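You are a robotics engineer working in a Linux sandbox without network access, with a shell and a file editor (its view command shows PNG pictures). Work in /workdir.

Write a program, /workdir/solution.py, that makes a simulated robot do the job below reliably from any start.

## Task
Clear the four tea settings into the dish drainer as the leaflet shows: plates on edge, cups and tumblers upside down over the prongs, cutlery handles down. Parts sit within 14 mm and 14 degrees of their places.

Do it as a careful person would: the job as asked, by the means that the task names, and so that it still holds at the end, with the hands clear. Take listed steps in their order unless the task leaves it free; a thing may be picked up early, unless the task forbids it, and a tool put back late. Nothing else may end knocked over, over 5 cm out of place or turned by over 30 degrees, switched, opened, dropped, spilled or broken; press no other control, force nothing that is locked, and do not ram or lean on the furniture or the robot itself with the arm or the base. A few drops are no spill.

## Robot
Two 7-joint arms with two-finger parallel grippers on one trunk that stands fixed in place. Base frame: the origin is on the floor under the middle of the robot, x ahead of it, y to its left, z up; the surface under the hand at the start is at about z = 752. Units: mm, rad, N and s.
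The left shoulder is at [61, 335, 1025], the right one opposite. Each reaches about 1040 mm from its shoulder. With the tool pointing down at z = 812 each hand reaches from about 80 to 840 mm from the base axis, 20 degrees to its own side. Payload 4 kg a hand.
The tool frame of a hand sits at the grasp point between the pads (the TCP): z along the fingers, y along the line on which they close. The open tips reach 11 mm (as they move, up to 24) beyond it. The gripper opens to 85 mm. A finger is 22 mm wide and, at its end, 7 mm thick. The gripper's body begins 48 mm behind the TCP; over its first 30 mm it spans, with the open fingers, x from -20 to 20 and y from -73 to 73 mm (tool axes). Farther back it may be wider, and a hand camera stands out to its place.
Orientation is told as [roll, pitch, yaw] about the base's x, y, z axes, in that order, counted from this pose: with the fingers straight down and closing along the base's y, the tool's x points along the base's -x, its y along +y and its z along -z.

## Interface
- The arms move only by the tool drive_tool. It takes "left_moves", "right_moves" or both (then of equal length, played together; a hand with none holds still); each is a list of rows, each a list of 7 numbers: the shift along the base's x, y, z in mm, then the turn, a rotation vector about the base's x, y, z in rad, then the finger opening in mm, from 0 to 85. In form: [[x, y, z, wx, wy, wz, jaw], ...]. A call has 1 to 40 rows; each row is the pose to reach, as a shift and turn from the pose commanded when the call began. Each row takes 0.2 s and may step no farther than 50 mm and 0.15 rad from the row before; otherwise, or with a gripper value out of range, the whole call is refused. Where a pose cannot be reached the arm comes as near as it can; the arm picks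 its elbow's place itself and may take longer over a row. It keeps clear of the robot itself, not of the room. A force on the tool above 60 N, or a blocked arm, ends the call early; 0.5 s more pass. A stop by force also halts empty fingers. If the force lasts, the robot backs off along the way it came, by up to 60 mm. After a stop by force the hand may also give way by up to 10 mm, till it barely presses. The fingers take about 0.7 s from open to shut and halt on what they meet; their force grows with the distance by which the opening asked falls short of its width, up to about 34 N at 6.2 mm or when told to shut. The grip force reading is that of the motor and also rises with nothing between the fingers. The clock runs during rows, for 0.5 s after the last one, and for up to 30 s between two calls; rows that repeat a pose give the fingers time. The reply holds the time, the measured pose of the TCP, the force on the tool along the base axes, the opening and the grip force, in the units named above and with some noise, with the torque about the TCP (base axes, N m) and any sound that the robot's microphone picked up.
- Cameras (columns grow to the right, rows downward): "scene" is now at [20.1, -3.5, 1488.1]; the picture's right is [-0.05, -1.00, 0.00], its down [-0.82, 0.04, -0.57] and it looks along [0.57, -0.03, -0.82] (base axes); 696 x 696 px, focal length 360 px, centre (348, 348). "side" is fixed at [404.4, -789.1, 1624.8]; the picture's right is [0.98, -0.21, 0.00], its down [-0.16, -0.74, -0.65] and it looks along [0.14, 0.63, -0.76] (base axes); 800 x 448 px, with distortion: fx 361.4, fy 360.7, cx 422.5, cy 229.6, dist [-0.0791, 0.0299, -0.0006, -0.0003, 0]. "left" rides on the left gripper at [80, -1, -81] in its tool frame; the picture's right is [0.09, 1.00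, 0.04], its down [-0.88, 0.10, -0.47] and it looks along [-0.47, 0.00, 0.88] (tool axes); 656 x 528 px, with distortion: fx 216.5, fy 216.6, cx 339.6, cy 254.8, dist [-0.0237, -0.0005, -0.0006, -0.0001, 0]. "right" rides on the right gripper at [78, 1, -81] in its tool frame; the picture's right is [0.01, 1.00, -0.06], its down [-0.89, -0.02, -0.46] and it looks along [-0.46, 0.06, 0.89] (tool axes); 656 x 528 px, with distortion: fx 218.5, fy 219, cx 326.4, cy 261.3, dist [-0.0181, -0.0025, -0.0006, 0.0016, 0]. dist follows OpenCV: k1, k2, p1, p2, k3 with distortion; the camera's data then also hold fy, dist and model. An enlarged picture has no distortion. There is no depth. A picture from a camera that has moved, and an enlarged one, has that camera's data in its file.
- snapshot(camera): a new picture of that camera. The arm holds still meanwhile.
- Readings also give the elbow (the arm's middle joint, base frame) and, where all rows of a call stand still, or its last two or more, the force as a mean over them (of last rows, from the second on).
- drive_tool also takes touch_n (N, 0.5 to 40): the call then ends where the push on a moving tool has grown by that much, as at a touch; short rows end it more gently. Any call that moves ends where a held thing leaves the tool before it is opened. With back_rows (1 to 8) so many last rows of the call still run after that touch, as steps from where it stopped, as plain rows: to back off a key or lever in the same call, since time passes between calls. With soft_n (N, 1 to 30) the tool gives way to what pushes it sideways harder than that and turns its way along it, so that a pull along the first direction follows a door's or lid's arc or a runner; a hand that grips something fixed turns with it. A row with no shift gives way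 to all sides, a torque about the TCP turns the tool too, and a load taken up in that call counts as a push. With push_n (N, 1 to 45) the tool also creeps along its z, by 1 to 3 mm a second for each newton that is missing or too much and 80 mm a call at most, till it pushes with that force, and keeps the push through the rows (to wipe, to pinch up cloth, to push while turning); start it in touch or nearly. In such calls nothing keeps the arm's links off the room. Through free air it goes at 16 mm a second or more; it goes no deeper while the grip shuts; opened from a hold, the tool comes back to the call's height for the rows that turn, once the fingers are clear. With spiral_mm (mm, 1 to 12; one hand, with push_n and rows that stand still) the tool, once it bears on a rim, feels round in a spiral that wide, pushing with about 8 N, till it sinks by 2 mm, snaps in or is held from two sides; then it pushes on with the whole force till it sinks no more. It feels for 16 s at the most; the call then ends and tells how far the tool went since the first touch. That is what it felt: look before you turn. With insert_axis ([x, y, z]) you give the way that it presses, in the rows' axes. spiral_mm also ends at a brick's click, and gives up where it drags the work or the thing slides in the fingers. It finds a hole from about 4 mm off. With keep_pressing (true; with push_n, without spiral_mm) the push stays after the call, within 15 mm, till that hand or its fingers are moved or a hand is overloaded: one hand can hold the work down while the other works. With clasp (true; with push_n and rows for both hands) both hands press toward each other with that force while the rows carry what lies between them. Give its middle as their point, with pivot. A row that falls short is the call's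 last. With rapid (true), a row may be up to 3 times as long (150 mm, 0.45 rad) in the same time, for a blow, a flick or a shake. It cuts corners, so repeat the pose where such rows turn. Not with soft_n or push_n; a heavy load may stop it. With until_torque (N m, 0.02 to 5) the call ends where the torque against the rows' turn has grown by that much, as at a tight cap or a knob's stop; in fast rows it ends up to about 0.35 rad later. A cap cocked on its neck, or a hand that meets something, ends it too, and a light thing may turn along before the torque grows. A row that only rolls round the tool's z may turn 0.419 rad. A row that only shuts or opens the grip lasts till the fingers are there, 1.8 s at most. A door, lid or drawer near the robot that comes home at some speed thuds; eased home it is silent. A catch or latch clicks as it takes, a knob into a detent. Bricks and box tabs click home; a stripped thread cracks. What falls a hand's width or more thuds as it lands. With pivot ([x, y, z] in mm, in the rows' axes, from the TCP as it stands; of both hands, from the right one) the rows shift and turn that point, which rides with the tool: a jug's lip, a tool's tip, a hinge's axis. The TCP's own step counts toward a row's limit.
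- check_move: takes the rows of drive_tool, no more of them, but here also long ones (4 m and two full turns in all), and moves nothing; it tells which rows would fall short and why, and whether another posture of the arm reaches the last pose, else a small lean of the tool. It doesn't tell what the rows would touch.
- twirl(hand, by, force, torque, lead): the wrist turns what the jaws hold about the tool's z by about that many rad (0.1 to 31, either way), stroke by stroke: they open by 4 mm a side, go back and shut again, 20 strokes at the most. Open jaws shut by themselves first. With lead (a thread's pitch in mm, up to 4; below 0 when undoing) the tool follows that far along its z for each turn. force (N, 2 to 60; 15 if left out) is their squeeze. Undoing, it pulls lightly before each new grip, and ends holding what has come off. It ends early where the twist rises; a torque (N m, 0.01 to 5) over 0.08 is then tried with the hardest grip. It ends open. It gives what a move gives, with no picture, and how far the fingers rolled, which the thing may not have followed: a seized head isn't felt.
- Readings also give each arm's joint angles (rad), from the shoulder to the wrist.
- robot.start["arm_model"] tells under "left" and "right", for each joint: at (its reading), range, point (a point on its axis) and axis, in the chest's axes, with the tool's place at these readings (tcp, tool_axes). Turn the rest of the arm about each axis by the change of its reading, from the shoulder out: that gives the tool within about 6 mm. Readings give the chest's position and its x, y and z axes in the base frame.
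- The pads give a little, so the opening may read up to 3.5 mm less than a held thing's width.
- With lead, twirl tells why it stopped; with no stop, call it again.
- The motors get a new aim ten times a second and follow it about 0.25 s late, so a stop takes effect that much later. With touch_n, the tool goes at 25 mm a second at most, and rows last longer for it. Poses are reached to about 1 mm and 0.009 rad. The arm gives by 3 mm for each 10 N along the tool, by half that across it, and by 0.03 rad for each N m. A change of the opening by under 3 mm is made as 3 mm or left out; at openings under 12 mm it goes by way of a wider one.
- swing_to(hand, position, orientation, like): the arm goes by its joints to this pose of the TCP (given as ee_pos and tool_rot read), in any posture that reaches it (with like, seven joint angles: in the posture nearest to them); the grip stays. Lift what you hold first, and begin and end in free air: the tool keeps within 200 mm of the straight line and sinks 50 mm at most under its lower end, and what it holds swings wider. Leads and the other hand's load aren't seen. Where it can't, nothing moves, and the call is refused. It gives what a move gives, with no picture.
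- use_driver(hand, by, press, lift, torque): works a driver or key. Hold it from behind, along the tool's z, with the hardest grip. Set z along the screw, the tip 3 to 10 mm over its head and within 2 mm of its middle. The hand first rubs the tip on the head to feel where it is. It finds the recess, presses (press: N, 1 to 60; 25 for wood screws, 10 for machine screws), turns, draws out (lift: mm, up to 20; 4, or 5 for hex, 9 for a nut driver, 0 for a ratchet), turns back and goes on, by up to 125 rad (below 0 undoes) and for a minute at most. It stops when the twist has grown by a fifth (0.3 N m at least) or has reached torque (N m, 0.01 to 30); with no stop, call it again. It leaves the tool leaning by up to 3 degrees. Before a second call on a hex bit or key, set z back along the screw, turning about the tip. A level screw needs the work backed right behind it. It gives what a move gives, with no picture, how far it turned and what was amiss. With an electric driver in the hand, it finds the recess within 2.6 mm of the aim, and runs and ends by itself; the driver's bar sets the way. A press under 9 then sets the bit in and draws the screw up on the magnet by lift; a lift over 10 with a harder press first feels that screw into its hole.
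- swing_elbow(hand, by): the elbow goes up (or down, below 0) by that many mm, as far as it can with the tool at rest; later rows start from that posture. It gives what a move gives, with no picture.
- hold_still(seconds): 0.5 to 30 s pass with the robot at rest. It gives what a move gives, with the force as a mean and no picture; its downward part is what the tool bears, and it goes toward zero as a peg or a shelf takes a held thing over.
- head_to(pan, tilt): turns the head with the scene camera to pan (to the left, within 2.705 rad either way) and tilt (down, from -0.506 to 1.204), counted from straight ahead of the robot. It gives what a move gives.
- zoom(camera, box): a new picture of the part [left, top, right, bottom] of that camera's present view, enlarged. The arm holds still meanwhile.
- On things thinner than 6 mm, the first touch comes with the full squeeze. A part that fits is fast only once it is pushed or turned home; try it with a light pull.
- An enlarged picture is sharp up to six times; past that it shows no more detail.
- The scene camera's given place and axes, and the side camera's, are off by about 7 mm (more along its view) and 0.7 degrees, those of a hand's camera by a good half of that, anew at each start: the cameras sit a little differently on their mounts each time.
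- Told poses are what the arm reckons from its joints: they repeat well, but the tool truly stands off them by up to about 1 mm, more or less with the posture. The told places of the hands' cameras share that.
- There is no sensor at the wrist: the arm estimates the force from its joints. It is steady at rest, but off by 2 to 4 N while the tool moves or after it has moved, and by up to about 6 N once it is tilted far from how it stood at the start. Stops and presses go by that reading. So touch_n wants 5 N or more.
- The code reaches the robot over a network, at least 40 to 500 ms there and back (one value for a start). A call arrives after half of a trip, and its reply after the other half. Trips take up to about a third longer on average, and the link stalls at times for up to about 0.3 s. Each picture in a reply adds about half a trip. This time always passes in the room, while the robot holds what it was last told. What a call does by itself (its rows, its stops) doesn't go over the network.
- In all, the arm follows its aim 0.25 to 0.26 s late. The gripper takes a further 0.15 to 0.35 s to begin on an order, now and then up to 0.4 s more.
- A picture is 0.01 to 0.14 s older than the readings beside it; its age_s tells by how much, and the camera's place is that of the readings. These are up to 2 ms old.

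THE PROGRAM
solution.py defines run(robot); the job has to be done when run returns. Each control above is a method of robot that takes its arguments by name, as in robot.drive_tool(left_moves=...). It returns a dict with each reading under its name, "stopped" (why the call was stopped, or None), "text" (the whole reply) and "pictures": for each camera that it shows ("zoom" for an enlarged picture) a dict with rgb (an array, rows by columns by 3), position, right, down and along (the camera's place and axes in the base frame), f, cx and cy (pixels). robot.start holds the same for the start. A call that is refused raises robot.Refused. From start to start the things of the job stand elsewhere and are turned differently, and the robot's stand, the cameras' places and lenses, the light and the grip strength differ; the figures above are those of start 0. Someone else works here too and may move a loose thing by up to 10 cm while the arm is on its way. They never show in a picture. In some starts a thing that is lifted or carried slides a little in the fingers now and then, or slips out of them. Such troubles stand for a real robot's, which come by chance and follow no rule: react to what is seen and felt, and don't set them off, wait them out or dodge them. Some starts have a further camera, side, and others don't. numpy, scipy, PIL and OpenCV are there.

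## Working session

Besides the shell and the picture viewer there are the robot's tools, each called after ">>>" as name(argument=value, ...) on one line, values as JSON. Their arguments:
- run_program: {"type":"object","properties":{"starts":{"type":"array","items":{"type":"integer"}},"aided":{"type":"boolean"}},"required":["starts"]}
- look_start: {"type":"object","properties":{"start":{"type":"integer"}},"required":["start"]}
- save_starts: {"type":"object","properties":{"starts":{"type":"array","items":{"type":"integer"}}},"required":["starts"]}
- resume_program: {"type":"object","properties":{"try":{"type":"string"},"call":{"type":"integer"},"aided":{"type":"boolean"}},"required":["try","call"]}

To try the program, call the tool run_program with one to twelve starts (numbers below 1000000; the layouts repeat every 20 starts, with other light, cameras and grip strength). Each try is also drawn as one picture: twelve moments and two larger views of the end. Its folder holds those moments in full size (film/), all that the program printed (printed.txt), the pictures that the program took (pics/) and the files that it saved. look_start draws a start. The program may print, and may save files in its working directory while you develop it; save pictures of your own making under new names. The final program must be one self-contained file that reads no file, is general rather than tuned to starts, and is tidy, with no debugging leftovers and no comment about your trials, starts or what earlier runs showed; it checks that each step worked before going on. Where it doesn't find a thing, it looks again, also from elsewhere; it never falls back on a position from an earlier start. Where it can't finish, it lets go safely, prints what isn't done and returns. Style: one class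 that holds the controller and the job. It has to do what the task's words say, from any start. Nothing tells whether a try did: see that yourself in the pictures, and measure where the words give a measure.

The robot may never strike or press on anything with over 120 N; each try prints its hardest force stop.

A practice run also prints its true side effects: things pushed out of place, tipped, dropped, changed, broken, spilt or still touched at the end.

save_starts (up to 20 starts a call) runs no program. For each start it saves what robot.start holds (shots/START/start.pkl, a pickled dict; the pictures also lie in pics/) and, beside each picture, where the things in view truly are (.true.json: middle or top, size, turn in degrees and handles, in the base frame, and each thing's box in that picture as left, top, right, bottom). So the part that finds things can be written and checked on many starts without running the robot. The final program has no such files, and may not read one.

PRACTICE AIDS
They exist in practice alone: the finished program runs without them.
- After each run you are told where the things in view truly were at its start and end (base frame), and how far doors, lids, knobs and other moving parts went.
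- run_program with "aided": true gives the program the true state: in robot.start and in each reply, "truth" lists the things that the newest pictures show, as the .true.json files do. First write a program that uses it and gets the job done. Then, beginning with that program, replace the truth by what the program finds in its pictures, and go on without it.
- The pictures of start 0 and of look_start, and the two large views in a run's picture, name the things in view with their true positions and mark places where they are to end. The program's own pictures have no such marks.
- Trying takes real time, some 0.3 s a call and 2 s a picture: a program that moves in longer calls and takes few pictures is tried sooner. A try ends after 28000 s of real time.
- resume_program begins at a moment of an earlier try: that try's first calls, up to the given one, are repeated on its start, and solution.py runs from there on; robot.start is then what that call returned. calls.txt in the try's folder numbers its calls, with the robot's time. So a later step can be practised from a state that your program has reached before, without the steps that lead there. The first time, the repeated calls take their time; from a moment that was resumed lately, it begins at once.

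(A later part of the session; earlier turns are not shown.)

>>> run_program(starts=[30,31,32,33,34,35,36,37,38,39])

```text
start 30: the program ran to its end; ended at 1812 s after 980 calls; force stops 0; side effects: none; picture: runs/044_start30/film.png
truly, at the start (base frame, mm): dish drainer middle [559.0, -152.0, 806.0], turned -86.0 degrees; blue cake plate middle [483.0, 208.0, 766.0], turned -92.0 degrees; cake fork middle [484.0, 229.0, 778.0], turned -2.0 degrees; coffee spoon middle [484.0, 191.0, 776.0], turned 178.0 degrees; blue cup middle [456.0, -615.0, 784.0], turned 83.0 degrees; yellow tumbler middle [550.0, 335.0, 796.0], turned 108.0 degrees; blue cake plate middle [654.0, 186.0, 766.0], turned -123.0 degrees; cake fork middle [666.0, 203.0, 778.0], turned -33.0 degrees; coffee spoon middle [643.0, 165.0, 777.0], turned 147.0 degrees; blue cup middle [648.0, 366.0, 784.0], turned 86.0 degrees; yellow tumbler middle [548.0, -613.0, 796.0], turned 73.0 degrees; blue cake plate middle [375.0, -472.0, 766.0], turned -110.0 degrees; cake fork middle [382.0, -453.0, 778.0], turned -19.0 degrees; coffee spoon middle [367.0, -493.0, 776.0], turned 160.0 degrees; blue cup middle [652.0, -599.0, 784.0], turned -37.0 degrees; yellow tumbler middle [461.0, 331.0, 796.0], turned -122.0 degrees
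truly, at the end (base frame, mm): dish drainer middle [559.0, -152.0, 806.0], turned -86.0 degrees; blue cake plate middle [599.0, 32.0, 848.0], turned 8.0 degrees; cake fork middle [491.0, -100.0, 835.0], turned 91.0 degrees; coffee spoon middle [443.0, -109.0, 828.0], turned 93.0 degrees; blue cup middle [536.0, -307.0, 795.0], turned -86.0 degrees; yellow tumbler middle [597.0, -200.0, 807.0], turned 167.0 degrees; blue cake plate middle [603.0, -17.0, 848.0], turned -173.0 degrees; cake fork middle [488.0, -55.0, 835.0], turned 99.0 degrees; coffee spoon middle [439.0, -64.0, 828.0], turned 82.0 degrees; blue cup middle [674.0, -299.0, 795.0], turned -83.0 degrees; yellow tumbler middle [460.0, -210.0, 807.0], turned 80.0 degrees; blue cake plate middle [606.0, -66.0, 848.0], turned 2.0 degrees; cake fork middle [482.0, 35.0, 835.0], turned 84.0 degrees; coffee spoon middle [434.0, 26.0, 828.0], turned 86.0 degrees; blue cup middle [470.0, -308.0, 795.0], turned -86.0 degrees; yellow tumbler middle [666.0, -195.0, 807.0], turned 117.0 degrees
Trouble: a plate slipped out of the left hand
All four settings are in the drainer.

start 31: the program ran to its end; ended at 1835 s after 986 calls; force stops 0; side effects: none; picture: runs/044_start31/film.png
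truly, at the start (base frame, mm): dish drainer middle [529.0, 73.0, 800.0], turned -85.0 degrees; blue cake plate middle [429.0, 399.0, 763.0], turned -53.0 degrees; cake fork middle [417.0, 415.0, 774.0], turned 37.0 degrees; coffee spoon middle [439.0, 387.0, 772.0], turned -143.0 degrees; blue cup middle [395.0, 557.0, 780.0], turned 118.0 degrees; yellow tumbler middle [515.0, 526.0, 791.0], turned 102.0 degrees; blue cake plate middle [646.0, 393.0, 763.0], turned -122.0 degrees; cake fork middle [656.0, 410.0, 774.0], turned -31.0 degrees; coffee spoon middle [635.0, 373.0, 773.0], turned 149.0 degrees; blue cup middle [672.0, 595.0, 780.0], turned -73.0 degrees; yellow tumbler middle [627.0, 538.0, 791.0], turned 68.0 degrees; blue cake plate middle [473.0, -254.0, 763.0], turned -81.0 degrees; cake fork middle [470.0, -234.0, 774.0], turned 9.0 degrees; coffee spoon middle [473.0, -268.0, 772.0], turned -1.0 degrees; blue cup middle [554.0, -405.0, 780.0], turned -34.0 degrees; yellow tumbler middle [475.0, -442.0, 791.0], turned -102.0 degrees
truly, at the end (base frame, mm): dish drainer middle [529.0, 74.0, 800.0], turned -85.0 degrees; blue cake plate middle [564.0, 248.0, 841.0], turned 25.0 degrees; cake fork middle [464.0, 122.0, 827.0], turned 93.0 degrees; coffee spoon middle [419.0, 112.0, 820.0], turned 94.0 degrees; blue cup middle [638.0, -61.0, 790.0], turned -85.0 degrees; yellow tumbler middle [630.0, 36.0, 801.0], turned -87.0 degrees; blue cake plate middle [569.0, 202.0, 840.0], turned -174.0 degrees; cake fork middle [460.0, 164.0, 827.0], turned 85.0 degrees; coffee spoon middle [409.0, 154.0, 820.0], turned 126.0 degrees; blue cup middle [574.0, -66.0, 790.0], turned -84.0 degrees; yellow tumbler middle [565.0, 31.0, 801.0], turned 79.0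 degrees; blue cake plate middle [573.0, 156.0, 840.0], turned 8.0 degrees; cake fork middle [452.0, 250.0, 827.0], turned 90.0 degrees; coffee spoon middle [406.0, 240.0, 821.0], turned 93.0 degrees; blue cup middle [509.0, -72.0, 790.0], turned -85.0 degrees; yellow tumbler middle [500.0, 25.0, 801.0], turned 57.0 degrees
Trouble: a spoon slipped out of the right hand
Trouble: a cup is no longer where it was
All four settings are in the drainer.

start 32: the program ran to its end; ended at 1498 s after 1020 calls; force stops 0; side effects: none; picture: runs/044_start32/film.png
truly, at the start (base frame, mm): dish drainer middle [514.0, 47.0, 808.0], turned -86.0 degrees; blue cake plate middle [425.0, 341.0, 770.0], turned -85.0 degrees; cake fork middle [423.0, 360.0, 782.0], turned 5.0 degrees; coffee spoon middle [427.0, 324.0, 780.0], turned -175.0 degrees; blue cup middle [727.0, -382.0, 787.0], turned -142.0 degrees; yellow tumbler middle [432.0, 503.0, 799.0], turned 113.0 degrees; blue cake plate middle [611.0, 379.0, 770.0], turned -97.0 degrees; cake fork middle [608.0, 402.0, 782.0], turned 6.0 degrees; coffee spoon middle [611.0, 363.0, 780.0], turned -180.0 degrees; blue cup middle [517.0, 513.0, 787.0], turned 59.0 degrees; yellow tumbler middle [661.0, -396.0, 799.0], turned 103.0 degrees; blue cake plate middle [505.0, -311.0, 770.0], turned -107.0 degrees; cake fork middle [511.0, -292.0, 782.0], turned -17.0 degrees; coffee spoon middle [499.0, -331.0, 780.0], turned -17.0 degrees; blue cup middle [648.0, 531.0, 787.0], turned 10.0 degrees; yellow tumbler middle [574.0, -439.0, 799.0], turned -93.0 degrees
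truly, at the end (base frame, mm): dish drainer middle [514.0, 47.0, 808.0], turned -86.0 degrees; blue cake plate middle [555.0, 224.0, 849.0], turned 2.0 degrees; cake fork middle [448.0, 98.0, 836.0], turned 91.0 degrees; coffee spoon middle [402.0, 89.0, 829.0], turned 94.0 degrees; blue cup middle [422.0, -105.0, 798.0], turned -87.0 degrees; yellow tumbler middle [548.0, 1.0, 809.0], turned 30.0 degrees; blue cake plate middle [558.0, 177.0, 850.0], turned -150.0 degrees; cake fork middle [444.0, 141.0, 836.0], turned 81.0 degrees; coffee spoon middle [399.0, 133.0, 830.0], turned 91.0 degrees; blue cup middle [619.0, -94.0, 798.0], turned -84.0 degrees; yellow tumbler middle [417.0, -8.0, 809.0], turned -170.0 degrees; blue cake plate middle [561.0, 129.0, 850.0], turned -173.0 degrees; cake fork middle [440.0, 229.0, 837.0], turned 93.0 degrees; coffee spoon middle [394.0, 221.0, 830.0], turned 97.0 degrees; blue cup middle [554.0, -98.0, 798.0], turned -87.0 degrees; yellow tumbler middle [482.0, -2.0, 809.0], turned -17.0 degrees
Trouble: a spoon slipped out of the right hand
Trouble: a fork slipped out of the left hand
Trouble: a cup is no longer where it was
All four settings are in the drainer.

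start 33: the program ran to its end; ended at 1799 s after 1200 calls; force stops 0; side effects: none; picture: runs/044_start33/film.png
truly, at the start (base frame, mm): dish drainer middle [486.0, -108.0, 789.0], turned -100.0 degrees; blue cake plate middle [415.0, 218.0, 751.0], turned -59.0 degrees; cake fork middle [405.0, 234.0, 763.0], turned 31.0 degrees; coffee spoon middle [425.0, 204.0, 760.0], turned -149.0 degrees; blue cup middle [636.0, 409.0, 768.0], turned -60.0 degrees; yellow tumbler middle [453.0, 429.0, 779.0], turned 100.0 degrees; blue cake plate middle [580.0, 203.0, 751.0], turned -116.0 degrees; cake fork middle [588.0, 221.0, 763.0], turned -26.0 degrees; coffee spoon middle [571.0, 182.0, 761.0], turned 154.0 degrees; blue cup middle [509.0, -593.0, 768.0], turned -148.0 degrees; yellow tumbler middle [518.0, 370.0, 779.0], turned 50.0 degrees; blue cake plate middle [375.0, -415.0, 751.0], turned -106.0 degrees; cake fork middle [380.0, -396.0, 763.0], turned -16.0 degrees; coffee spoon middle [370.0, -429.0, 760.0], turned -22.0 degrees; blue cup middle [601.0, -556.0, 768.0], turned -158.0 degrees; yellow tumbler middle [399.0, -587.0, 779.0], turned -118.0 degrees
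truly, at the end (base frame, mm): dish drainer middle [487.0, -99.0, 789.0], turned -102.0 degrees; blue cake plate middle [572.0, 59.0, 830.0], turned -11.0 degrees; cake fork middle [432.0, -33.0, 815.0], turned 111.0 degrees; coffee spoon middle [398.0, -31.0, 809.0], turned 38.0 degrees; blue cup middle [493.0, -245.0, 778.0], turned -99.0 degrees; yellow tumbler middle [575.0, -161.0, 790.0], turned -162.0 degrees; blue cake plate middle [562.0, 13.0, 829.0], turned 175.0 degrees; cake fork middle [446.0, 8.0, 815.0], turned 85.0 degrees; coffee spoon middle [406.0, 11.0, 808.0], turned 21.0 degrees; blue cup middle [430.0, -233.0, 778.0], turned -100.0 degrees; yellow tumbler middle [513.0, -149.0, 790.0], turned -4.0 degrees; blue cake plate middle [553.0, -33.0, 829.0], turned -9.0 degrees; cake fork middle [462.0, 93.0, 816.0], turned 81.0 degrees; coffee spoon middle [412.0, 97.0, 809.0], turned 112.0 degrees; blue cup middle [365.0, -220.0, 778.0], turned -103.0 degrees; yellow tumbler middle [384.0, -124.0, 790.0], turned -71.0 degrees
Trouble: a spoon slipped out of the left hand
Trouble: no hand gets at a spoon
Trouble: a spoon has slid in the fingers
Trouble: a spoon has rolled flat between the fingers
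Trouble: a spoon does not sit in its place
Trouble: the left arm finds no free way
Trouble: the left arm finds no free way
Trouble: the left arm finds no free way
Trouble: the drainer has been moved
Trouble: a tumbler slipped out of the right hand
All four settings are in the drainer.

start 34: the program ran to its end; ended at 1524 s after 999 calls; force stops 0; side effects: none; picture: runs/044_start34/film.png
truly, at the start (base frame, mm): dish drainer middle [527.0, 122.0, 796.0], turned -75.0 degrees; blue cake plate middle [421.0, 415.0, 759.0], turned -72.0 degrees; cake fork middle [416.0, 434.0, 770.0], turned 18.0 degrees; coffee spoon middle [428.0, 396.0, 768.0], turned 26.0 degrees; blue cup middle [731.0, -326.0, 776.0], turned -147.0 degrees; yellow tumbler middle [431.0, 542.0, 787.0], turned 67.0 degrees; blue cake plate middle [582.0, 462.0, 759.0], turned -110.0 degrees; cake fork middle [589.0, 481.0, 770.0], turned -20.0 degrees; coffee spoon middle [576.0, 440.0, 768.0], turned 160.0 degrees; blue cup middle [510.0, 576.0, 776.0], turned 89.0 degrees; yellow tumbler middle [673.0, 609.0, 787.0], turned 103.0 degrees; blue cake plate middle [441.0, -220.0, 759.0], turned 87.0 degrees; cake fork middle [439.0, -240.0, 770.0], turned 177.0 degrees; coffee spoon middle [438.0, -208.0, 767.0], turned -9.0 degrees; blue cup middle [464.0, -365.0, 776.0], turned -113.0 degrees; yellow tumbler middle [571.0, -333.0, 787.0], turned -118.0 degrees
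truly, at the end (base frame, mm): dish drainer middle [527.0, 122.0, 796.0], turned -75.0 degrees; blue cake plate middle [531.0, 301.0, 836.0], turned 18.0 degrees; cake fork middle [455.0, 158.0, 824.0], turned 95.0 degrees; coffee spoon middle [411.0, 140.0, 817.0], turned 102.0 degrees; blue cup middle [469.0, -43.0, 786.0], turned -81.0 degrees; yellow tumbler middle [571.0, 86.0, 797.0], turned 95.0 degrees; blue cake plate middle [544.0, 256.0, 837.0], turned -11.0 degrees; cake fork middle [442.0, 199.0, 824.0], turned 106.0 degrees; coffee spoon middle [397.0, 181.0, 817.0], turned 136.0 degrees; blue cup middle [658.0, 9.0, 786.0], turned -75.0 degrees; yellow tumbler middle [508.0, 68.0, 797.0], turned 63.0 degrees; blue cake plate middle [556.0, 211.0, 837.0], turned -163.0 degrees; cake fork middle [419.0, 282.0, 823.0], turned 104.0 degrees; coffee spoon middle [376.0, 265.0, 817.0], turned 103.0 degrees; blue cup middle [597.0, -8.0, 786.0], turned -74.0 degrees; yellow tumbler middle [444.0, 50.0, 797.0], turned 43.0 degrees
Trouble: a fork slipped out of the left hand
Trouble: the grip missed a fork
All four settings are in the drainer.

start 35: the program ran to its end; ended at 1459 s after 1007 calls; force stops 0; side effects: none; picture: runs/044_start35/film.png
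truly, at the start (base frame, mm): dish drainer middle [476.0, 28.0, 790.0], turned -93.0 degrees; blue cake plate middle [419.0, 356.0, 753.0], turned -70.0 degrees; cake fork middle [413.0, 375.0, 764.0], turned 20.0 degrees; coffee spoon middle [426.0, 342.0, 762.0], turned -158.0 degrees; blue cup middle [495.0, 509.0, 770.0], turned -9.0 degrees; yellow tumbler middle [363.0, -449.0, 781.0], turned 87.0 degrees; blue cake plate middle [620.0, 344.0, 753.0], turned -93.0 degrees; cake fork middle [621.0, 363.0, 764.0], turned -3.0 degrees; coffee spoon middle [623.0, 333.0, 762.0], turned 179.0 degrees; blue cup middle [440.0, -493.0, 770.0], turned 2.0 degrees; yellow tumbler middle [679.0, 467.0, 781.0], turned 68.0 degrees; blue cake plate middle [395.0, -290.0, 753.0], turned 7.0 degrees; cake fork middle [376.0, -292.0, 765.0], turned 104.0 degrees; coffee spoon middle [409.0, -287.0, 762.0], turned -83.0 degrees; blue cup middle [651.0, -434.0, 770.0], turned -28.0 degrees; yellow tumbler middle [592.0, 489.0, 781.0], turned -130.0 degrees
truly, at the end (base frame, mm): dish drainer middle [476.0, 28.0, 790.0], turned -93.0 degrees; blue cake plate middle [534.0, 195.0, 830.0], turned -3.0 degrees; cake fork middle [418.0, 84.0, 817.0], turned 89.0 degrees; coffee spoon middle [378.0, 81.0, 810.0], turned 47.0 degrees; blue cup middle [564.0, -120.0, 780.0], turned -95.0 degrees; yellow tumbler middle [376.0, -13.0, 791.0], turned 130.0 degrees; blue cake plate middle [532.0, 149.0, 830.0], turned 5.0 degrees; cake fork middle [419.0, 127.0, 816.0], turned 86.0 degrees; coffee spoon middle [380.0, 123.0, 811.0], turned 37.0 degrees; blue cup middle [499.0, -116.0, 780.0], turned -91.0 degrees; yellow tumbler middle [441.0, -16.0, 791.0], turned 150.0 degrees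; blue cake plate middle [530.0, 103.0, 831.0], turned 173.0 degrees; cake fork middle [424.0, 211.0, 818.0], turned 86.0 degrees; coffee spoon middle [377.0, 208.0, 811.0], turned 87.0 degrees; blue cup middle [372.0, -110.0, 780.0], turned -91.0 degrees; yellow tumbler middle [504.0, -21.0, 791.0], turned 14.0 degrees
Trouble: a spoon slipped out of the right hand
Trouble: a cup is no longer where it was
All four settings are in the drainer.

start 36: the program ran to its end; ended at 1825 s after 974 calls; force stops 0; side effects: none; picture: runs/044_start36/film.png
truly, at the start (base frame, mm): dish drainer middle [555.0, -59.0, 801.0], turned -88.0 degrees; blue cake plate middle [448.0, 239.0, 763.0], turned -76.0 degrees; cake fork middle [443.0, 258.0, 775.0], turned 14.0 degrees; coffee spoon middle [452.0, 219.0, 773.0], turned 10.0 degrees; blue cup middle [724.0, -539.0, 780.0], turned 50.0 degrees; yellow tumbler middle [569.0, 417.0, 792.0], turned 71.0 degrees; blue cake plate middle [645.0, 281.0, 763.0], turned -90.0 degrees; cake fork middle [640.0, 301.0, 775.0], turned 9.0 degrees; coffee spoon middle [647.0, 258.0, 773.0], turned -180.0 degrees; blue cup middle [492.0, 364.0, 780.0], turned -135.0 degrees; yellow tumbler middle [722.0, 435.0, 792.0], turned 53.0 degrees; blue cake plate middle [460.0, -397.0, 763.0], turned -105.0 degrees; cake fork middle [466.0, -378.0, 775.0], turned -15.0 degrees; coffee spoon middle [455.0, -417.0, 773.0], turned -19.0 degrees; blue cup middle [406.0, -546.0, 780.0], turned -108.0 degrees; yellow tumbler middle [554.0, -524.0, 792.0], turned -129.0 degrees
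truly, at the end (base frame, mm): dish drainer middle [555.0, -59.0, 801.0], turned -88.0 degrees; blue cake plate middle [601.0, 116.0, 842.0], turned 2.0 degrees; cake fork middle [491.0, -7.0, 829.0], turned 83.0 degrees; coffee spoon middle [445.0, -14.0, 822.0], turned 89.0 degrees; blue cup middle [462.0, -212.0, 791.0], turned -88.0 degrees; yellow tumbler middle [590.0, -107.0, 802.0], turned -119.0 degrees; blue cake plate middle [602.0, 69.0, 842.0], turned -5.0 degrees; cake fork middle [489.0, 36.0, 829.0], turned 79.0 degrees; coffee spoon middle [444.0, 30.0, 822.0], turned 91.0 degrees; blue cup middle [661.0, -203.0, 791.0], turned -85.0 degrees; yellow tumbler middle [524.0, -109.0, 802.0], turned -111.0 degrees; blue cake plate middle [604.0, 22.0, 843.0], turned -2.0 degrees; cake fork middle [485.0, 124.0, 829.0], turned 87.0 degrees; coffee spoon middle [440.0, 117.0, 823.0], turned 90.0 degrees; blue cup middle [595.0, -206.0, 791.0], turned -90.0 degrees; yellow tumbler middle [457.0, -111.0, 802.0], turned 71.0 degrees
Trouble: a tumbler is no longer where it was
All four settings are in the drainer.

start 37: the program ran to its end; ended at 1542 s after 963 calls; force stops 0; side effects: none; picture: runs/044_start37/film.png
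truly, at the start (base frame, mm): dish drainer middle [621.0, -42.0, 799.0], turned -88.0 degrees; blue cake plate middle [528.0, 260.0, 761.0], turned -157.0 degrees; cake fork middle [546.0, 268.0, 773.0], turned -66.0 degrees; coffee spoon middle [509.0, 253.0, 771.0], turned -70.0 degrees; blue cup middle [595.0, -549.0, 778.0], turned -116.0 degrees; yellow tumbler middle [704.0, 400.0, 790.0], turned 96.0 degrees; blue cake plate middle [715.0, 286.0, 761.0], turned -110.0 degrees; cake fork middle [722.0, 305.0, 773.0], turned -20.0 degrees; coffee spoon middle [708.0, 264.0, 771.0], turned 160.0 degrees; blue cup middle [593.0, 432.0, 778.0], turned 156.0 degrees; yellow tumbler middle [785.0, 473.0, 790.0], turned 65.0 degrees; blue cake plate middle [522.0, -347.0, 761.0], turned 96.0 degrees; cake fork middle [524.0, -367.0, 773.0], turned -174.0 degrees; coffee spoon middle [520.0, -326.0, 771.0], turned -174.0 degrees; blue cup middle [519.0, -537.0, 778.0], turned -73.0 degrees; yellow tumbler middle [486.0, 405.0, 790.0], turned -79.0 degrees
truly, at the end (base frame, mm): dish drainer middle [621.0, -42.0, 799.0], turned -88.0 degrees; blue cake plate middle [665.0, 134.0, 841.0], turned -153.0 degrees; cake fork middle [556.0, 10.0, 827.0], turned 84.0 degrees; coffee spoon middle [510.0, 3.0, 821.0], turned 94.0 degrees; blue cup middle [593.0, -189.0, 789.0], turned -87.0 degrees; yellow tumbler middle [654.0, -89.0, 800.0], turned -134.0 degrees; blue cake plate middle [667.0, 87.0, 840.0], turned -177.0 degrees; cake fork middle [554.0, 53.0, 827.0], turned 83.0 degrees; coffee spoon middle [508.0, 46.0, 821.0], turned 87.0 degrees; blue cup middle [725.0, -185.0, 789.0], turned -86.0 degrees; yellow tumbler middle [589.0, -91.0, 800.0], turned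 -112.0 degrees; blue cake plate middle [670.0, 39.0, 840.0], turned -1.0 degrees; cake fork middle [552.0, 141.0, 827.0], turned 89.0 degrees; coffee spoon middle [504.0, 133.0, 820.0], turned 94.0 degrees; blue cup middle [661.0, -187.0, 789.0], turned -88.0 degrees; yellow tumbler middle [719.0, -85.0, 800.0], turned 61.0 degrees
Trouble: a cup is no longer where it was
All four settings are in the drainer.

start 38: the program ran to its end; ended at 1405 s after 945 calls; force stops 0; side effects: none; picture: runs/044_start38/film.png
truly, at the start (base frame, mm): dish drainer middle [642.0, 40.0, 810.0], turned -93.0 degrees; blue cake plate middle [536.0, 359.0, 770.0], turned -83.0 degrees; cake fork middle [534.0, 380.0, 782.0], turned 9.0 degrees; coffee spoon middle [540.0, 342.0, 780.0], turned -173.0 degrees; blue cup middle [751.0, -416.0, 788.0], turned 138.0 degrees; yellow tumbler middle [655.0, -454.0, 800.0], turned 89.0 degrees; blue cake plate middle [755.0, 364.0, 770.0], turned -114.0 degrees; cake fork middle [764.0, 383.0, 782.0], turned -24.0 degrees; coffee spoon middle [746.0, 340.0, 780.0], turned 156.0 degrees; blue cup middle [578.0, -434.0, 788.0], turned 22.0 degrees; yellow tumbler middle [497.0, -422.0, 800.0], turned 64.0 degrees; blue cake plate middle [520.0, -268.0, 770.0], turned -101.0 degrees; cake fork middle [524.0, -248.0, 782.0], turned -11.0 degrees; coffee spoon middle [515.0, -290.0, 780.0], turned -11.0 degrees; blue cup middle [816.0, 484.0, 788.0], turned 115.0 degrees; yellow tumbler middle [549.0, 486.0, 800.0], turned -98.0 degrees
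truly, at the end (base frame, mm): dish drainer middle [642.0, 40.0, 810.0], turned -93.0 degrees; blue cake plate middle [707.0, 220.0, 853.0], turned 176.0 degrees; cake fork middle [579.0, 101.0, 839.0], turned 82.0 degrees; coffee spoon middle [530.0, 98.0, 832.0], turned 83.0 degrees; blue cup middle [529.0, -108.0, 799.0], turned -93.0 degrees; yellow tumbler middle [534.0, -5.0, 811.0], turned -112.0 degrees; blue cake plate middle [704.0, 170.0, 854.0], turned 179.0 degrees; cake fork middle [581.0, 147.0, 839.0], turned 76.0 degrees; coffee spoon middle [532.0, 144.0, 832.0], turned 101.0 degrees; blue cup middle [599.0, -114.0, 799.0], turned -92.0 degrees; yellow tumbler middle [604.0, -8.0, 811.0], turned -127.0 degrees; blue cake plate middle [701.0, 120.0, 853.0], turned 2.0 degrees; cake fork middle [587.0, 239.0, 839.0], turned 81.0 degrees; coffee spoon middle [538.0, 236.0, 832.0], turned 89.0 degrees; blue cup middle [669.0, -117.0, 799.0], turned -93.0 degrees; yellow tumbler middle [675.0, -12.0, 811.0], turned 35.0 degrees
All four settings are in the drainer.

start 39: the program ran to its end; ended at 1787 s after 1139 calls; force stops 0; side effects: none; picture: runs/044_start39/film.png
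truly, at the start (base frame, mm): dish drainer middle [547.0, -125.0, 794.0], turned -91.0 degrees; blue cake plate middle [475.0, 186.0, 755.0], turned -92.0 degrees; cake fork middle [476.0, 207.0, 767.0], turned -2.0 degrees; coffee spoon middle [476.0, 169.0, 764.0], turned 170.0 degrees; blue cup middle [507.0, 354.0, 773.0], turned 139.0 degrees; yellow tumbler middle [613.0, 315.0, 784.0], turned 124.0 degrees; blue cake plate middle [653.0, 197.0, 755.0], turned -97.0 degrees; cake fork middle [656.0, 218.0, 767.0], turned -7.0 degrees; coffee spoon middle [652.0, 173.0, 765.0], turned 173.0 degrees; blue cup middle [718.0, 336.0, 773.0], turned 131.0 degrees; yellow tumbler middle [575.0, -601.0, 784.0], turned 53.0 degrees; blue cake plate middle [449.0, -436.0, 755.0], turned -125.0 degrees; cake fork middle [461.0, -419.0, 767.0], turned -30.0 degrees; coffee spoon middle [437.0, -447.0, 764.0], turned -30.0 degrees; blue cup middle [420.0, 382.0, 773.0], turned -48.0 degrees; yellow tumbler middle [358.0, -612.0, 784.0], turned -89.0 degrees
truly, at the end (base frame, mm): dish drainer middle [547.0, -125.0, 794.0], turned -91.0 degrees; blue cake plate middle [603.0, 56.0, 837.0], turned 2.0 degrees; cake fork middle [482.0, -67.0, 823.0], turned 91.0 degrees; coffee spoon middle [435.0, -72.0, 817.0], turned 65.0 degrees; blue cup middle [582.0, -276.0, 783.0], turned -90.0 degrees; yellow tumbler middle [649.0, -173.0, 795.0], turned 155.0 degrees; blue cake plate middle [602.0, 7.0, 837.0], turned -179.0 degrees; cake fork middle [484.0, -22.0, 824.0], turned 98.0 degrees; coffee spoon middle [435.0, -27.0, 816.0], turned 82.0 degrees; blue cup middle [511.0, -277.0, 783.0], turned -88.0 degrees; yellow tumbler middle [513.0, -174.0, 795.0], turned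 167.0 degrees; blue cake plate middle [602.0, -43.0, 838.0], turned 7.0 degrees; cake fork middle [485.0, 69.0, 824.0], turned 85.0 degrees; coffee spoon middle [436.0, 64.0, 816.0], turned 86.0 degrees; blue cup middle [648.0, -277.0, 783.0], turned -89.0 degrees; yellow tumbler middle [581.0, -174.0, 795.0], turned -7.0 degrees
Trouble: a spoon slipped out of the right hand
Trouble: a spoon does not sit in its place
Trouble: a spoon does not sit in its place
Trouble: a spoon can't be passed to the other hand
Trouble: a spoon can't be passed to the other hand
Trouble: a spoon can't be passed to the other hand
All four settings are in the drainer.
```

```bash
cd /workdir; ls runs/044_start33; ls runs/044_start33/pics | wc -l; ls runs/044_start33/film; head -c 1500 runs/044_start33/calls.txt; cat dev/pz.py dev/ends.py
```

```text
calls.txt
film
film.png
pics
printed.txt
solution.py
742
00_0s.png
01_53s.png
02_104s.png
03_175s.png
04_273s.png
05_427s.png
06_660s.png
07_816s.png
08_1008s.png
09_1242s.png
10_1527s.png
11_1799s.png
1 3.2 s drive_tool
2 4.5 s drive_tool
3 5.6 s head_to
4 5.7 s snapshot
5 5.9 s zoom
6 10.0 s swing_to
7 11.1 s drive_tool
8 11.2 s zoom
9 14.4 s drive_tool
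10 15.6 s drive_tool
11 15.7 s zoom
12 18.6 s drive_tool
13 19.8 s drive_tool
14 19.9 s zoom
15 22.3 s drive_tool
16 23.5 s drive_tool
17 23.6 s zoom
18 29.0 s drive_tool
19 32.6 s swing_to
20 33.8 s drive_tool
21 33.9 s zoom
22 40.1 s swing_to
23 44.4 s swing_to
24 47.5 s swing_to
25 48.7 s drive_tool
26 48.8 s zoom
27 51.8 s drive_tool
28 53.1 s drive_tool
29 53.2 s zoom
30 55.6 s drive_tool
31 56.8 s drive_tool
32 56.9 s zoom
33 62.8 s drive_tool
34 63.0 s snapshot
35 66.2 s swing_to
36 69.7 s swing_to
37 69.8 s zoom
38 69.9 s zoom
39 70.1 s zoom
40 70.2 s zoom
41 70.4 s zoom
42 70.5 s zoom
43 70.7 s zoom
44 70.8 s zoom
45 71.7 s drive_tool
46 72.5 s drive_tool
47 72.6 s zoom
48 72.7 s zoom
49 78.9 s drive_tool
50 81.0 s drive_tool
51 81.1 s zoom
52 81.2 s zoom
53 85.0 s drive_tool
54 86.4 s drive_tool
55 86.4 s zoom
56 86.6 s zoom
57 92.5 s drive_tool
58 94.7 s drive_tool
59 94.7 s zoom
60 94.9 s zoom
61 98.6 s drive_tool
62 100.0 s drive_tool
63 100.1 s zoom
64 100.2 s zoom
65 103.6 s drive_tool
66 104.4 s drive_tool
67 104.5 s zoom
68 106.7 s drive_tool
69 108.1 s drive_tool
70 108.2 s zoom
71 110.2 s drive_tool
72 111.8 s drive_tool
73 112.8 s drive_tool
74 114.1 s drive_tool
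75 114.8 s drive_tool
76 117.4 s hold_still
77 120.7 s drive_tool
78 122.3 s drive_tool
79 122.4 s zoom
80 122.5 s zoom
81 122.7 s zoom
82 122# python3 dev/pz.py COLS RUNsSTART:nth-zoom ...  raw pictures of a final-build run -> dev/m.png
import sys,glob,cv2,numpy as np
cols=int(sys.argv[1]); ims=[]
for a in sys.argv[2:]:
    if ':' in a: run,a=a.split(':'); run=run.replace('s','_start')
    f=sorted(glob.glob('/workdir/runs/%s/pics/*_zoom.png'%run),key=lambda p:int(p.split('/')[-1].split('_')[0]))[int(a)-1]
    im=cv2.imread(f); w=min(660,1800//cols); im=cv2.resize(np.clip(im*1.25,0,255).astype(np.uint8),(w,w*530//660),interpolation=cv2.INTER_AREA)
    cv2.putText(im,run[9:]+':'+a,(5,18),0,.6,(0,255,255),2); ims.append(im)
while len(ims)%cols: ims.append(ims[0]*0)
cv2.imwrite('/workdir/dev/m.png',np.vstack([np.hstack(ims[i:i+cols]) for i in range(0,len(ims),cols)]))
# python3 dev/ends.py RUN starts... -> last hand views of each
import sys,glob,cv2,numpy as np
run=sys.argv[1]; ims=[]
for s in sys.argv[2:]:
    F=sorted(glob.glob('/workdir/runs/%s_start%s/pics/*_zoom.png'%(run,s)),key=lambda p:int(p.split('/')[-1].split('_')[0]))
    for f in (F[-8],F[-4],F[-1]):
        im=cv2.imread(f); im=cv2.resize(np.clip(im*1.15,0,255).astype(np.uint8),(600,482),interpolation=cv2.INTER_AREA)
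        cv2.putText(im,s+':'+f.split('/')[-1],(5,18),0,.6,(0,255,255),2); ims.append(im)
cv2.imwrite('/workdir/dev/m.png',np.vstack([np.hstack(ims[i:i+3]) for i in range(0,len(ims),3)]))
```

View /workdir/runs/044_start33/film.png

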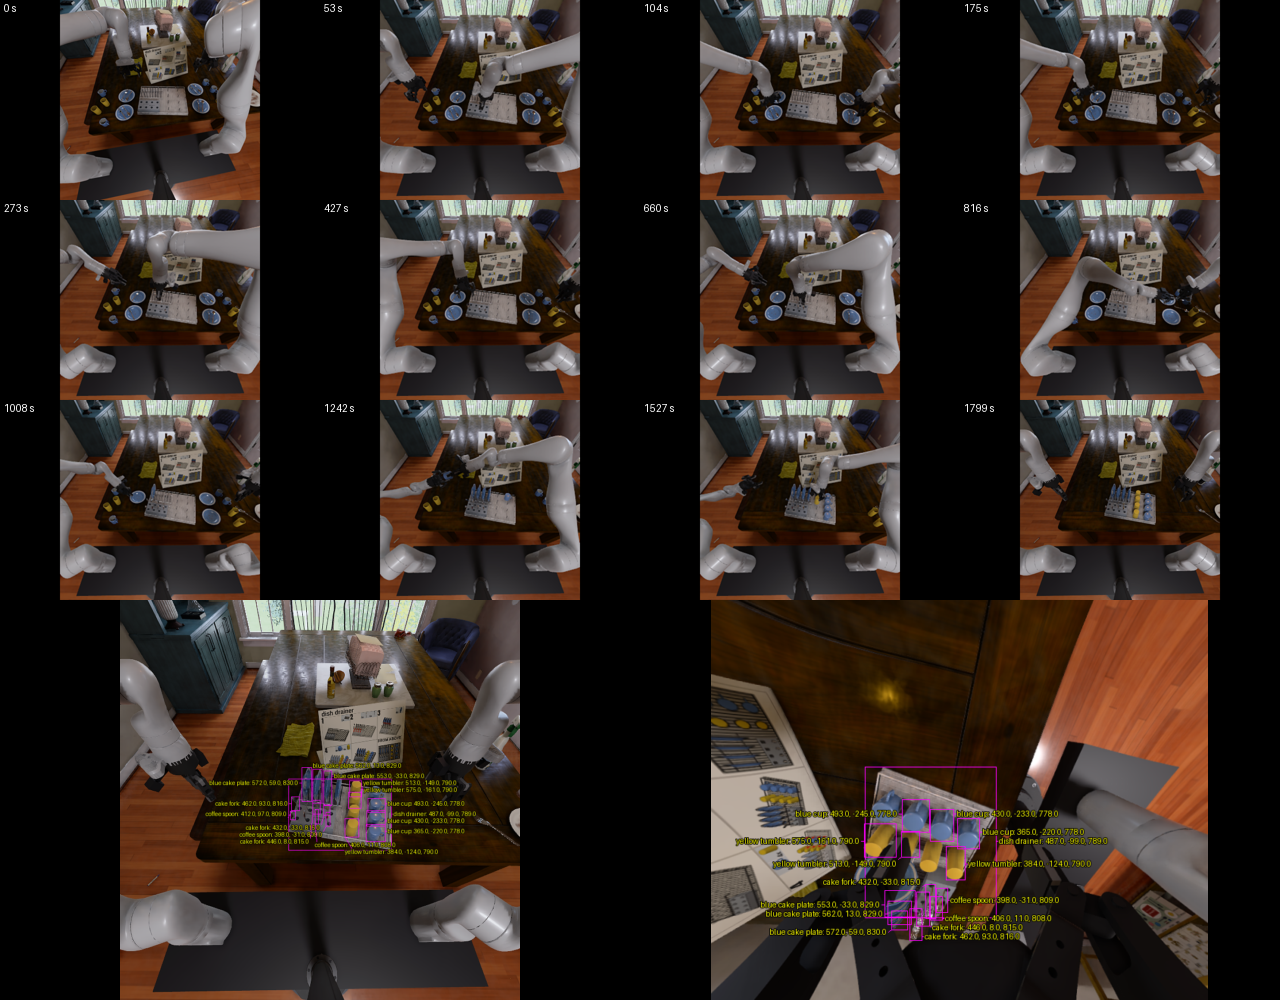

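```bash
cd /workdir && ls runs/044_start33/pics | sort -n | head -8; cat runs/044_start33/pics/$(ls runs/044_start33/pics | sort -n | grep json | sed -n 60p); echo; awk '{printf "%s:%s:%s ", $1,$2,substr($4,1,2)} END {print ""}' runs/044_start33/calls.txt | cut -c1-11000
```

```text
000_left.json
000_left.png
000_right.json
000_right.png
000_scene.json
000_scene.png
000_side.json
000_side.png
{"position": [570.8, 347.4, 908.5], "right": [0.9947, 0.0593, -0.0833], "down": [0.0993, -0.3639, 0.9261], "along": [0.0246, -0.9296, -0.3679], "f": 388.7, "cx": 330.0, "cy": 217.3, "age_s": 0.102}
1:3.2:dr 2:4.5:dr 3:5.6:he 4:5.7:sn 5:5.9:zo 6:10.0:sw 7:11.1:dr 8:11.2:zo 9:14.4:dr 10:15.6:dr 11:15.7:zo 12:18.6:dr 13:19.8:dr 14:19.9:zo 15:22.3:dr 16:23.5:dr 17:23.6:zo 18:29.0:dr 19:32.6:sw 20:33.8:dr 21:33.9:zo 22:40.1:sw 23:44.4:sw 24:47.5:sw 25:48.7:dr 26:48.8:zo 27:51.8:dr 28:53.1:dr 29:53.2:zo 30:55.6:dr 31:56.8:dr 32:56.9:zo 33:62.8:dr 34:63.0:sn 35:66.2:sw 36:69.7:sw 37:69.8:zo 38:69.9:zo 39:70.1:zo 40:70.2:zo 41:70.4:zo 42:70.5:zo 43:70.7:zo 44:70.8:zo 45:71.7:dr 46:72.5:dr 47:72.6:zo 48:72.7:zo 49:78.9:dr 50:81.0:dr 51:81.1:zo 52:81.2:zo 53:85.0:dr 54:86.4:dr 55:86.4:zo 56:86.6:zo 57:92.5:dr 58:94.7:dr 59:94.7:zo 60:94.9:zo 61:98.6:dr 62:100.0:dr 63:100.1:zo 64:100.2:zo 65:103.6:dr 66:104.4:dr 67:104.5:zo 68:106.7:dr 69:108.1:dr 70:108.2:zo 71:110.2:dr 72:111.8:dr 73:112.8:dr 74:114.1:dr 75:114.8:dr 76:117.4:ho 77:120.7:dr 78:122.3:dr 79:122.4:zo 80:122.5:zo 81:122.7:zo 82:122.8:zo 83:123.0:zo 84:123.1:zo 85:123.2:zo 86:123.4:zo 87:128.5:dr 88:129.8:dr 89:129.9:zo 90:131.7:dr 91:133.1:dr 92:133.2:zo 93:135.7:dr 94:137.1:dr 95:137.2:zo 96:149.2:dr 97:150.0:dr 98:150.1:zo 99:150.2:zo 100:150.4:zo 101:150.5:zo 102:150.8:zo 103:150.9:zo 104:151.1:zo 105:151.2:zo 106:155.7:dr 107:157.1:dr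 108:157.1:zo 109:159.9:dr 110:161.3:dr 111:161.4:zo 112:164.5:dr 113:165.8:dr 114:165.9:zo 115:174.0:dr 116:174.8:dr 117:174.9:zo 118:177.3:dr 119:178.8:dr 120:178.9:zo 121:180.9:dr 122:182.3:dr 123:183.1:dr 124:184.7:dr 125:185.6:dr 126:187.0:dr 127:190.5:dr 128:195.4:dr 129:197.0:dr 130:197.8:dr 131:197.8:zo 132:198.0:zo 133:198.1:zo 134:200.5:dr 135:200.6:zo 136:200.7:zo 137:200.9:zo 138:204.3:dr 139:205.1:dr 140:205.9:dr 141:206.7:dr 142:206.7:zo 143:206.9:zo 144:207.0:zo 145:209.9:dr 146:212.1:dr 147:213.7:dr 148:215.1:dr 149:216.2:dr 150:219.1:dr 151:220.3:dr 152:221.1:dr 153:221.2:zo 154:221.3:zo 155:221.9:zo 156:222.8:dr 157:225.9:dr 158:228.4:dr 159:229.2:dr 160:230.5:dr 161:231.5:dr 162:232.5:dr 163:234.1:dr 164:235.4:dr 165:235.5:zo 166:235.7:zo 167:240.7:dr 168:241.4:dr 169:241.5:zo 170:243.9:dr 171:245.5:dr 172:245.6:zo 173:247.7:dr 174:249.2:dr 175:250.2:dr 176:251.5:dr 177:256.7:dr 178:259.5:dr 179:260.3:dr 180:261.1:dr 181:261.2:zo 182:261.3:zo 183:261.4:zo 184:263.8:dr 185:266.0:dr 186:267.6:dr 187:269.0:dr 188:270.1:dr 189:273.3:dr 190:274.5:dr 191:275.3:dr 192:275.4:zo 193:275.5:zo 194:276.1:zo 195:277.0:dr 196:280.2:dr 197:283.0:dr 198:283.8:dr 199:285.2:dr 200:286.2:dr 201:287.7:dr 202:290.1:dr 203:291.4:dr 204:291.5:zo 205:291.6:zo 206:296.1:dr 207:296.8:dr 208:296.9:zo 209:299.0:dr 210:300.4:dr 211:300.5:zo 212:302.6:dr 213:304.0:dr 214:305.0:dr 215:306.2:dr 216:313.5:dr 217:318.8:sw 218:320.6:dr 219:321.4:dr 220:321.5:zo 221:321.6:zo 222:321.7:zo 223:323.8:dr 224:325.9:dr 225:327.5:dr 226:328.9:dr 227:330.1:dr 228:338.6:dr 229:343.7:dr 230:344.9:dr 231:345.7:dr 232:345.8:zo 233:345.9:zo 234:347.2:dr 235:347.3:zo 236:347.4:zo 237:348.1:zo 238:348.9:dr 239:352.1:dr 240:354.4:dr 241:355.2:dr 242:356.6:dr 243:357.6:dr 244:358.4:dr 245:360.1:dr 246:361.5:dr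 247:361.6:zo 248:361.8:zo 249:364.0:dr 250:365.4:dr 251:365.5:zo 252:365.6:zo 253:369.1:dr 254:370.4:dr 255:370.5:zo 256:370.7:zo 257:376.7:sw 258:385.4:dr 259:387.2:dr 260:387.3:zo 261:387.4:zo 262:387.6:zo 263:387.7:zo 264:387.8:zo 265:388.0:zo 266:388.1:zo 267:388.3:zo 268:392.5:dr 269:393.9:dr 270:394.0:zo 271:398.0:dr 272:399.4:dr 273:399.4:zo 274:401.6:dr 275:402.9:dr 276:403.0:zo 277:409.0:dr 278:410.4:dr 279:410.5:zo 280:412.3:dr 281:413.7:dr 282:413.8:zo 283:416.0:dr 284:417.4:dr 285:417.5:zo 286:427.2:dr 287:427.9:dr 288:428.0:zo 289:428.2:zo 290:430.4:dr 291:431.8:dr 292:431.9:zo 293:432.0:zo 294:434.1:dr 295:435.7:dr 296:436.7:dr 297:438.0:dr 298:443.7:dr 299:444.9:dr 300:445.6:dr 301:445.7:zo 302:445.9:zo 303:446.8:zo 304:447.7:dr 305:450.9:dr 306:453.4:dr 307:454.2:dr 308:455.6:dr 309:456.5:dr 310:457.3:dr 311:460.0:dr 312:461.4:dr 313:461.5:zo 314:461.6:zo 315:465.2:dr 316:466.0:dr 317:466.1:zo 318:468.2:dr 319:469.6:dr 320:469.6:zo 321:471.6:dr 322:473.2:dr 323:474.2:dr 324:475.4:dr 325:479.6:dr 326:482.9:sw 327:485.5:sw 328:487.3:sw 329:488.6:sw 330:489.8:sw 331:492.7:sw 332:493.6:sw 333:495.6:sw 334:502.6:dr 335:506.0:dr 336:511.4:sw 337:515.6:sw 338:516.5:dr 339:523.7:dr 340:526.7:dr 341:534.1:sw 342:537.6:sw 343:538.5:dr 344:545.5:dr 345:547.0:dr 346:547.9:dr 347:548.8:dr 348:558.3:dr 349:562.5:dr 350:563.9:dr 351:564.7:dr 352:568.3:dr 353:569.1:dr 354:570.5:dr 355:571.5:dr 356:572.4:dr 357:581.1:dr 358:583.3:dr 359:585.2:dr 360:585.3:zo 361:585.5:zo 362:585.6:zo 363:585.8:zo 364:585.9:zo 365:586.1:zo 366:586.2:zo 367:586.4:zo 368:589.4:dr 369:590.8:dr 370:590.9:zo 371:592.4:dr 372:593.8:dr 373:593.9:zo 374:596.0:dr 375:597.4:dr 376:597.5:zo 377:606.0:dr 378:606.7:dr 379:606.8:zo 380:609.0:dr 381:610.4:dr 382:610.5:zo 383:612.5:dr 384:614.1:dr 385:615.1:dr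 386:616.3:dr 387:621.8:dr 388:625.6:dr 389:626.4:dr 390:627.2:dr 391:627.3:zo 392:627.5:zo 393:627.6:zo 394:630.0:dr 395:632.2:dr 396:633.8:dr 397:635.2:dr 398:636.3:dr 399:639.4:dr 400:640.6:dr 401:641.4:dr 402:641.5:zo 403:641.6:zo 404:642.2:zo 405:642.4:zo 406:648.4:dr 407:649.2:dr 408:650.4:dr 409:651.2:dr 410:651.3:zo 411:651.4:zo 412:652.0:zo 413:653.1:dr 414:656.3:dr 415:659.6:dr 416:660.4:dr 417:662.2:dr 418:663.4:dr 419:664.2:dr 420:665.8:dr 421:667.2:dr 422:667.2:zo 423:667.4:zo 424:672.4:dr 425:673.2:dr 426:673.3:zo 427:675.5:dr 428:676.8:dr 429:676.9:zo 430:679.0:dr 431:680.4:dr 432:681.4:dr 433:682.7:dr 434:686.9:dr 435:689.8:dr 436:690.6:dr 437:691.4:dr 438:691.5:zo 439:691.6:zo 440:691.7:zo 441:694.1:dr 442:696.3:dr 443:697.9:dr 444:699.3:dr 445:700.5:dr 446:703.5:dr 447:704.7:dr 448:705.5:dr 449:705.6:zo 450:705.7:zo 451:706.4:zo 452:707.3:dr 453:710.5:dr 454:712.2:dr 455:712.9:dr 456:714.3:dr 457:715.3:dr 458:716.2:dr 459:717.9:dr 460:719.2:dr 461:719.3:zo 462:719.5:zo 463:724.4:dr 464:725.2:dr 465:725.3:zo 466:727.5:dr 467:728.9:dr 468:729.0:zo 469:731.1:dr 470:732.7:dr 471:733.7:dr 472:735.0:dr 473:739.7:dr 474:747.2:sw 475:748.8:dr 476:749.6:dr 477:749.7:zo 478:749.8:zo 479:750.0:zo 480:751.8:dr 481:754.0:dr 482:755.6:dr 483:757.0:dr 484:758.3:dr 485:765.2:dr 486:766.4:dr 487:767.2:dr 488:767.3:zo 489:767.5:zo 490:768.0:zo 491:769.0:dr 492:772.2:dr 493:775.2:dr 494:776.0:dr 495:777.4:dr 496:778.4:dr 497:779.3:dr 498:780.7:dr 499:782.1:dr 500:782.2:zo 501:782.3:zo 502:787.6:dr 503:788.4:dr 504:788.5:zo 505:790.8:dr 506:792.2:dr 507:792.3:zo 508:794.4:dr 509:795.9:dr 510:796.9:dr 511:798.1:dr 512:801.8:dr 513:808.7:dr 514:809.5:dr 515:810.2:dr 516:810.3:zo 517:810.5:zo 518:810.6:zo 519:812.5:dr 520:814.7:dr 521:816.2:dr 522:817.6:dr 523:818.8:dr 524:825.7:dr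 525:826.9:dr 526:827.7:dr 527:827.8:zo 528:827.9:zo 529:828.5:zo 530:829.5:dr 531:832.7:dr 532:835.9:dr 533:836.7:dr 534:838.1:dr 535:839.1:dr 536:839.8:dr 537:841.6:dr 538:843.0:dr 539:843.1:zo 540:843.2:zo 541:846.0:dr 542:847.4:dr 543:847.5:zo 544:847.6:zo 545:851.5:dr 546:852.3:dr 547:852.4:zo 548:854.5:dr 549:855.9:dr 550:856.0:zo 551:858.0:dr 552:859.6:dr 553:860.5:dr 554:861.9:dr 555:868.0:dr 556:877.5:dr 557:880.6:dr 558:882.1:dr 559:882.9:dr 560:883.0:zo 561:883.2:zo 562:883.3:zo 563:886.6:dr 564:888.8:dr 565:890.3:dr 566:891.7:dr 567:892.9:dr 568:896.6:dr 569:901.0:sw 570:904.6:sw 571:906.5:sw 572:907.8:dr 573:908.6:dr 574:908.7:zo 575:908.8:zo 576:909.4:zo 577:910.3:dr 578:913.5:dr 579:916.3:dr 580:917.0:dr 581:918.4:dr 582:919.4:dr 583:920.2:dr 584:921.8:dr 585:923.2:dr 586:923.2:zo 587:923.4:zo 588:931.0:dr 589:932.1:dr 590:933.5:dr 591:933.5:zo 592:933.7:zo 593:935.8:dr 594:937.2:dr 595:937.3:zo 596:937.4:zo 597:939.1:dr 598:940.5:dr 599:940.6:zo 600:940.7:zo 601:943.7:dr 602:944.7:dr 603:946.1:dr 604:946.2:zo 605:946.3:zo 606:948.6:dr 607:950.0:dr 608:950.1:zo 609:950.2:zo 610:952.5:dr 611:953.9:dr 612:954.0:zo 613:954.1:zo 614:956.0:dr 615:957.4:dr 616:957.5:zo 617:957.6:zo 618:959.3:dr 619:960.6:dr 620:960.7:zo 621:960.9:zo 622:964.7:dr 623:965.5:dr 624:965.5:zo 625:968.1:dr 626:969.5:dr 627:969.6:zo 628:971.6:dr 629:973.2:dr 630:975.5:dr 631:976.7:dr 632:980.2:dr 633:981.6:dr 634:982.4:dr 635:982.4:zo 636:982.6:zo 637:983.3:zo 638:984.2:dr 639:988.1:dr 640:991.0:dr 641:991.8:dr 642:993.1:dr 643:994.1:dr 644:994.9:dr 645:997.2:dr 646:998.6:dr 647:998.7:zo 648:998.8:zo 649:1001.7:dr 650:1002.5:dr 651:1002.6:zo 652:1004.6:dr 653:1006.0:dr 654:1006.1:zo 655:1008.1:dr 656:1009.6:dr 657:1012.0:dr 658:1013.2:dr 659:1016.4:sw 660:1018.1:sw 661:1019.3:dr 662:1020.0:dr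 663:1020.1:zo 664:1020.3:zo 665:1021.0:zo 666:1022.0:dr 667:1026.0:dr 668:1029.3:dr 669:1030.1:dr 670:1031.2:dr 671:1032.2:dr 672:1033.0:dr 673:1035.3:dr 674:1036.7:dr 675:1036.8:zo 676:1036.9:zo 677:1040.2:dr 678:1041.0:dr 679:1041.1:zo 680:1042.9:dr 681:1044.3:dr 682:1044.4:zo 683:1046.5:dr 684:1048.0:dr 685:1051.2:dr 686:1052.4:dr 687:1055.6:dr 688:1061.2:dr 689:1062.6:dr 690:1063.4:dr 691:1063.5:zo 692:1063.6:zo 693:1064.4:zo 694:1065.3:dr 695:1069.4:dr 696:1072.7:dr 697:1073.5:dr 698:1074.8:dr 699:1075.8:dr 700:1076.6:dr 701:1079.3:dr 702:1080.7:dr 703:1080.8:zo 704:1080.9:zo 705:1084.9:sw 706:1087.2:sw 707:1088.0:dr 708:1088.0:zo 709:1090.3:dr 710:1091.7:dr 711:1091.8:zo 712:1093.8:dr 713:1095.2:dr 714:1097.6:dr 715:1098.8:dr 716:1101.6:dr 717:1102.8:dr 718:1103.6:dr 719:1103.7:zo 720:1103.8:zo 721:1104.5:zo 722:1105.5:dr 723:1109.4:dr 724:1112.0:dr 725:1112.8:dr 726:1114.2:dr 727:1115.2:dr 728:1116.0:dr 729:1119.1:dr 730:1120.5:dr 731:1120.6:zo 732:1120.7:zo 733:1124.4:dr 734:1127.5:dr 735:1128.9:dr 736:1129.0:zo 737:1129.1:zo 738:1130.7:dr 739:1132.3:dr 740:1132.4:zo 741:1132.5:zo 742:1134.2:dr 743:1136.3:dr 744:1136.4:zo 745:1136.5:zo 746:1138.1:dr 747:1139.5:dr 748:1139.6:zo 749:1139.7:zo 750:1145.2:dr 751:1145.9:dr 752:1146.0:zo 753:1147.8:dr 754:1149.2:dr 755:1149.2:zo 756:1151.8:dr 757:1153.9:dr 758:1154.9:dr 759:1156.1:dr 760:1165.7:dr 761:1169.6:dr 762:1171.1:dr 763:1171.9:dr 764:1172.0:zo 765:1172.1:zo 766:1172.3:zo 767:1174.7:dr 768:1176.9:dr 769:1178.8:dr 770:1180.2:dr 771:1181.4:dr 772:1185.7:dr 773:1186.7:dr 774:1187.4:dr 775:1187.5:zo 776:1187.6:zo 777:1188.5:zo 778:1189.5:dr 779:1191.7:dr 780:1194.2:dr 781:1195.0:dr 782:1196.3:dr 783:1197.3:dr 784:1198.1:dr 785:1199.8:dr 786:1201.2:dr 787:1201.2:zo 788:1201.4:zo 789:1208.0:dr 790:1208.8:dr 791:1208.8:zo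 792:1210.6:dr 793:1212.0:dr 794:1212.1:zo 795:1214.7:dr 796:1216.6:dr 797:1217.5:dr 798:1218.7:dr 799:1224.9:sw 800:1226.5:sw 801:1227.8:sw 802:1229.1:sw 803:1233.0:dr 804:1233.8:dr 805:1234.6:dr 806:1234.7:zo 807:1234.8:zo 808:1235.0:zo 809:1237.2:dr 810:1239.4:dr 811:1241.5:dr 812:1242.9:dr 813:1244.1:dr 814:1248.5:dr 815:1249.5:dr 816:1250.3:dr 817:1250.4:zo 818:1250.5:zo 819:1251.4:zo 820:1252.3:dr 821:1254.5:dr 822:1256.8:dr 823:1257.6:dr 824:1259.0:dr 825:1260.0:dr 826:1260.8:dr 827:1262.7:dr 828:1264.0:dr 829:1264.2:zo 830:1264.3:zo 831:1268.9:dr 832:1269.7:dr 833:1269.8:zo 834:1271.7:dr 835:1273.1:dr 836:1273.2:zo 837:1275.8:dr 838:1277.9:dr 839:1279.0:dr 840:1280.2:dr 841:1285.6:sw 842:1287.9:sw 843:1295.2:dr 844:1295.9:dr 845:12
```

```bash
cd /workdir && python3 dev/pz.py 4 044s33:-15 -13 -11 -9 -7 -5 -3 -1
```

```text
(no output)
```

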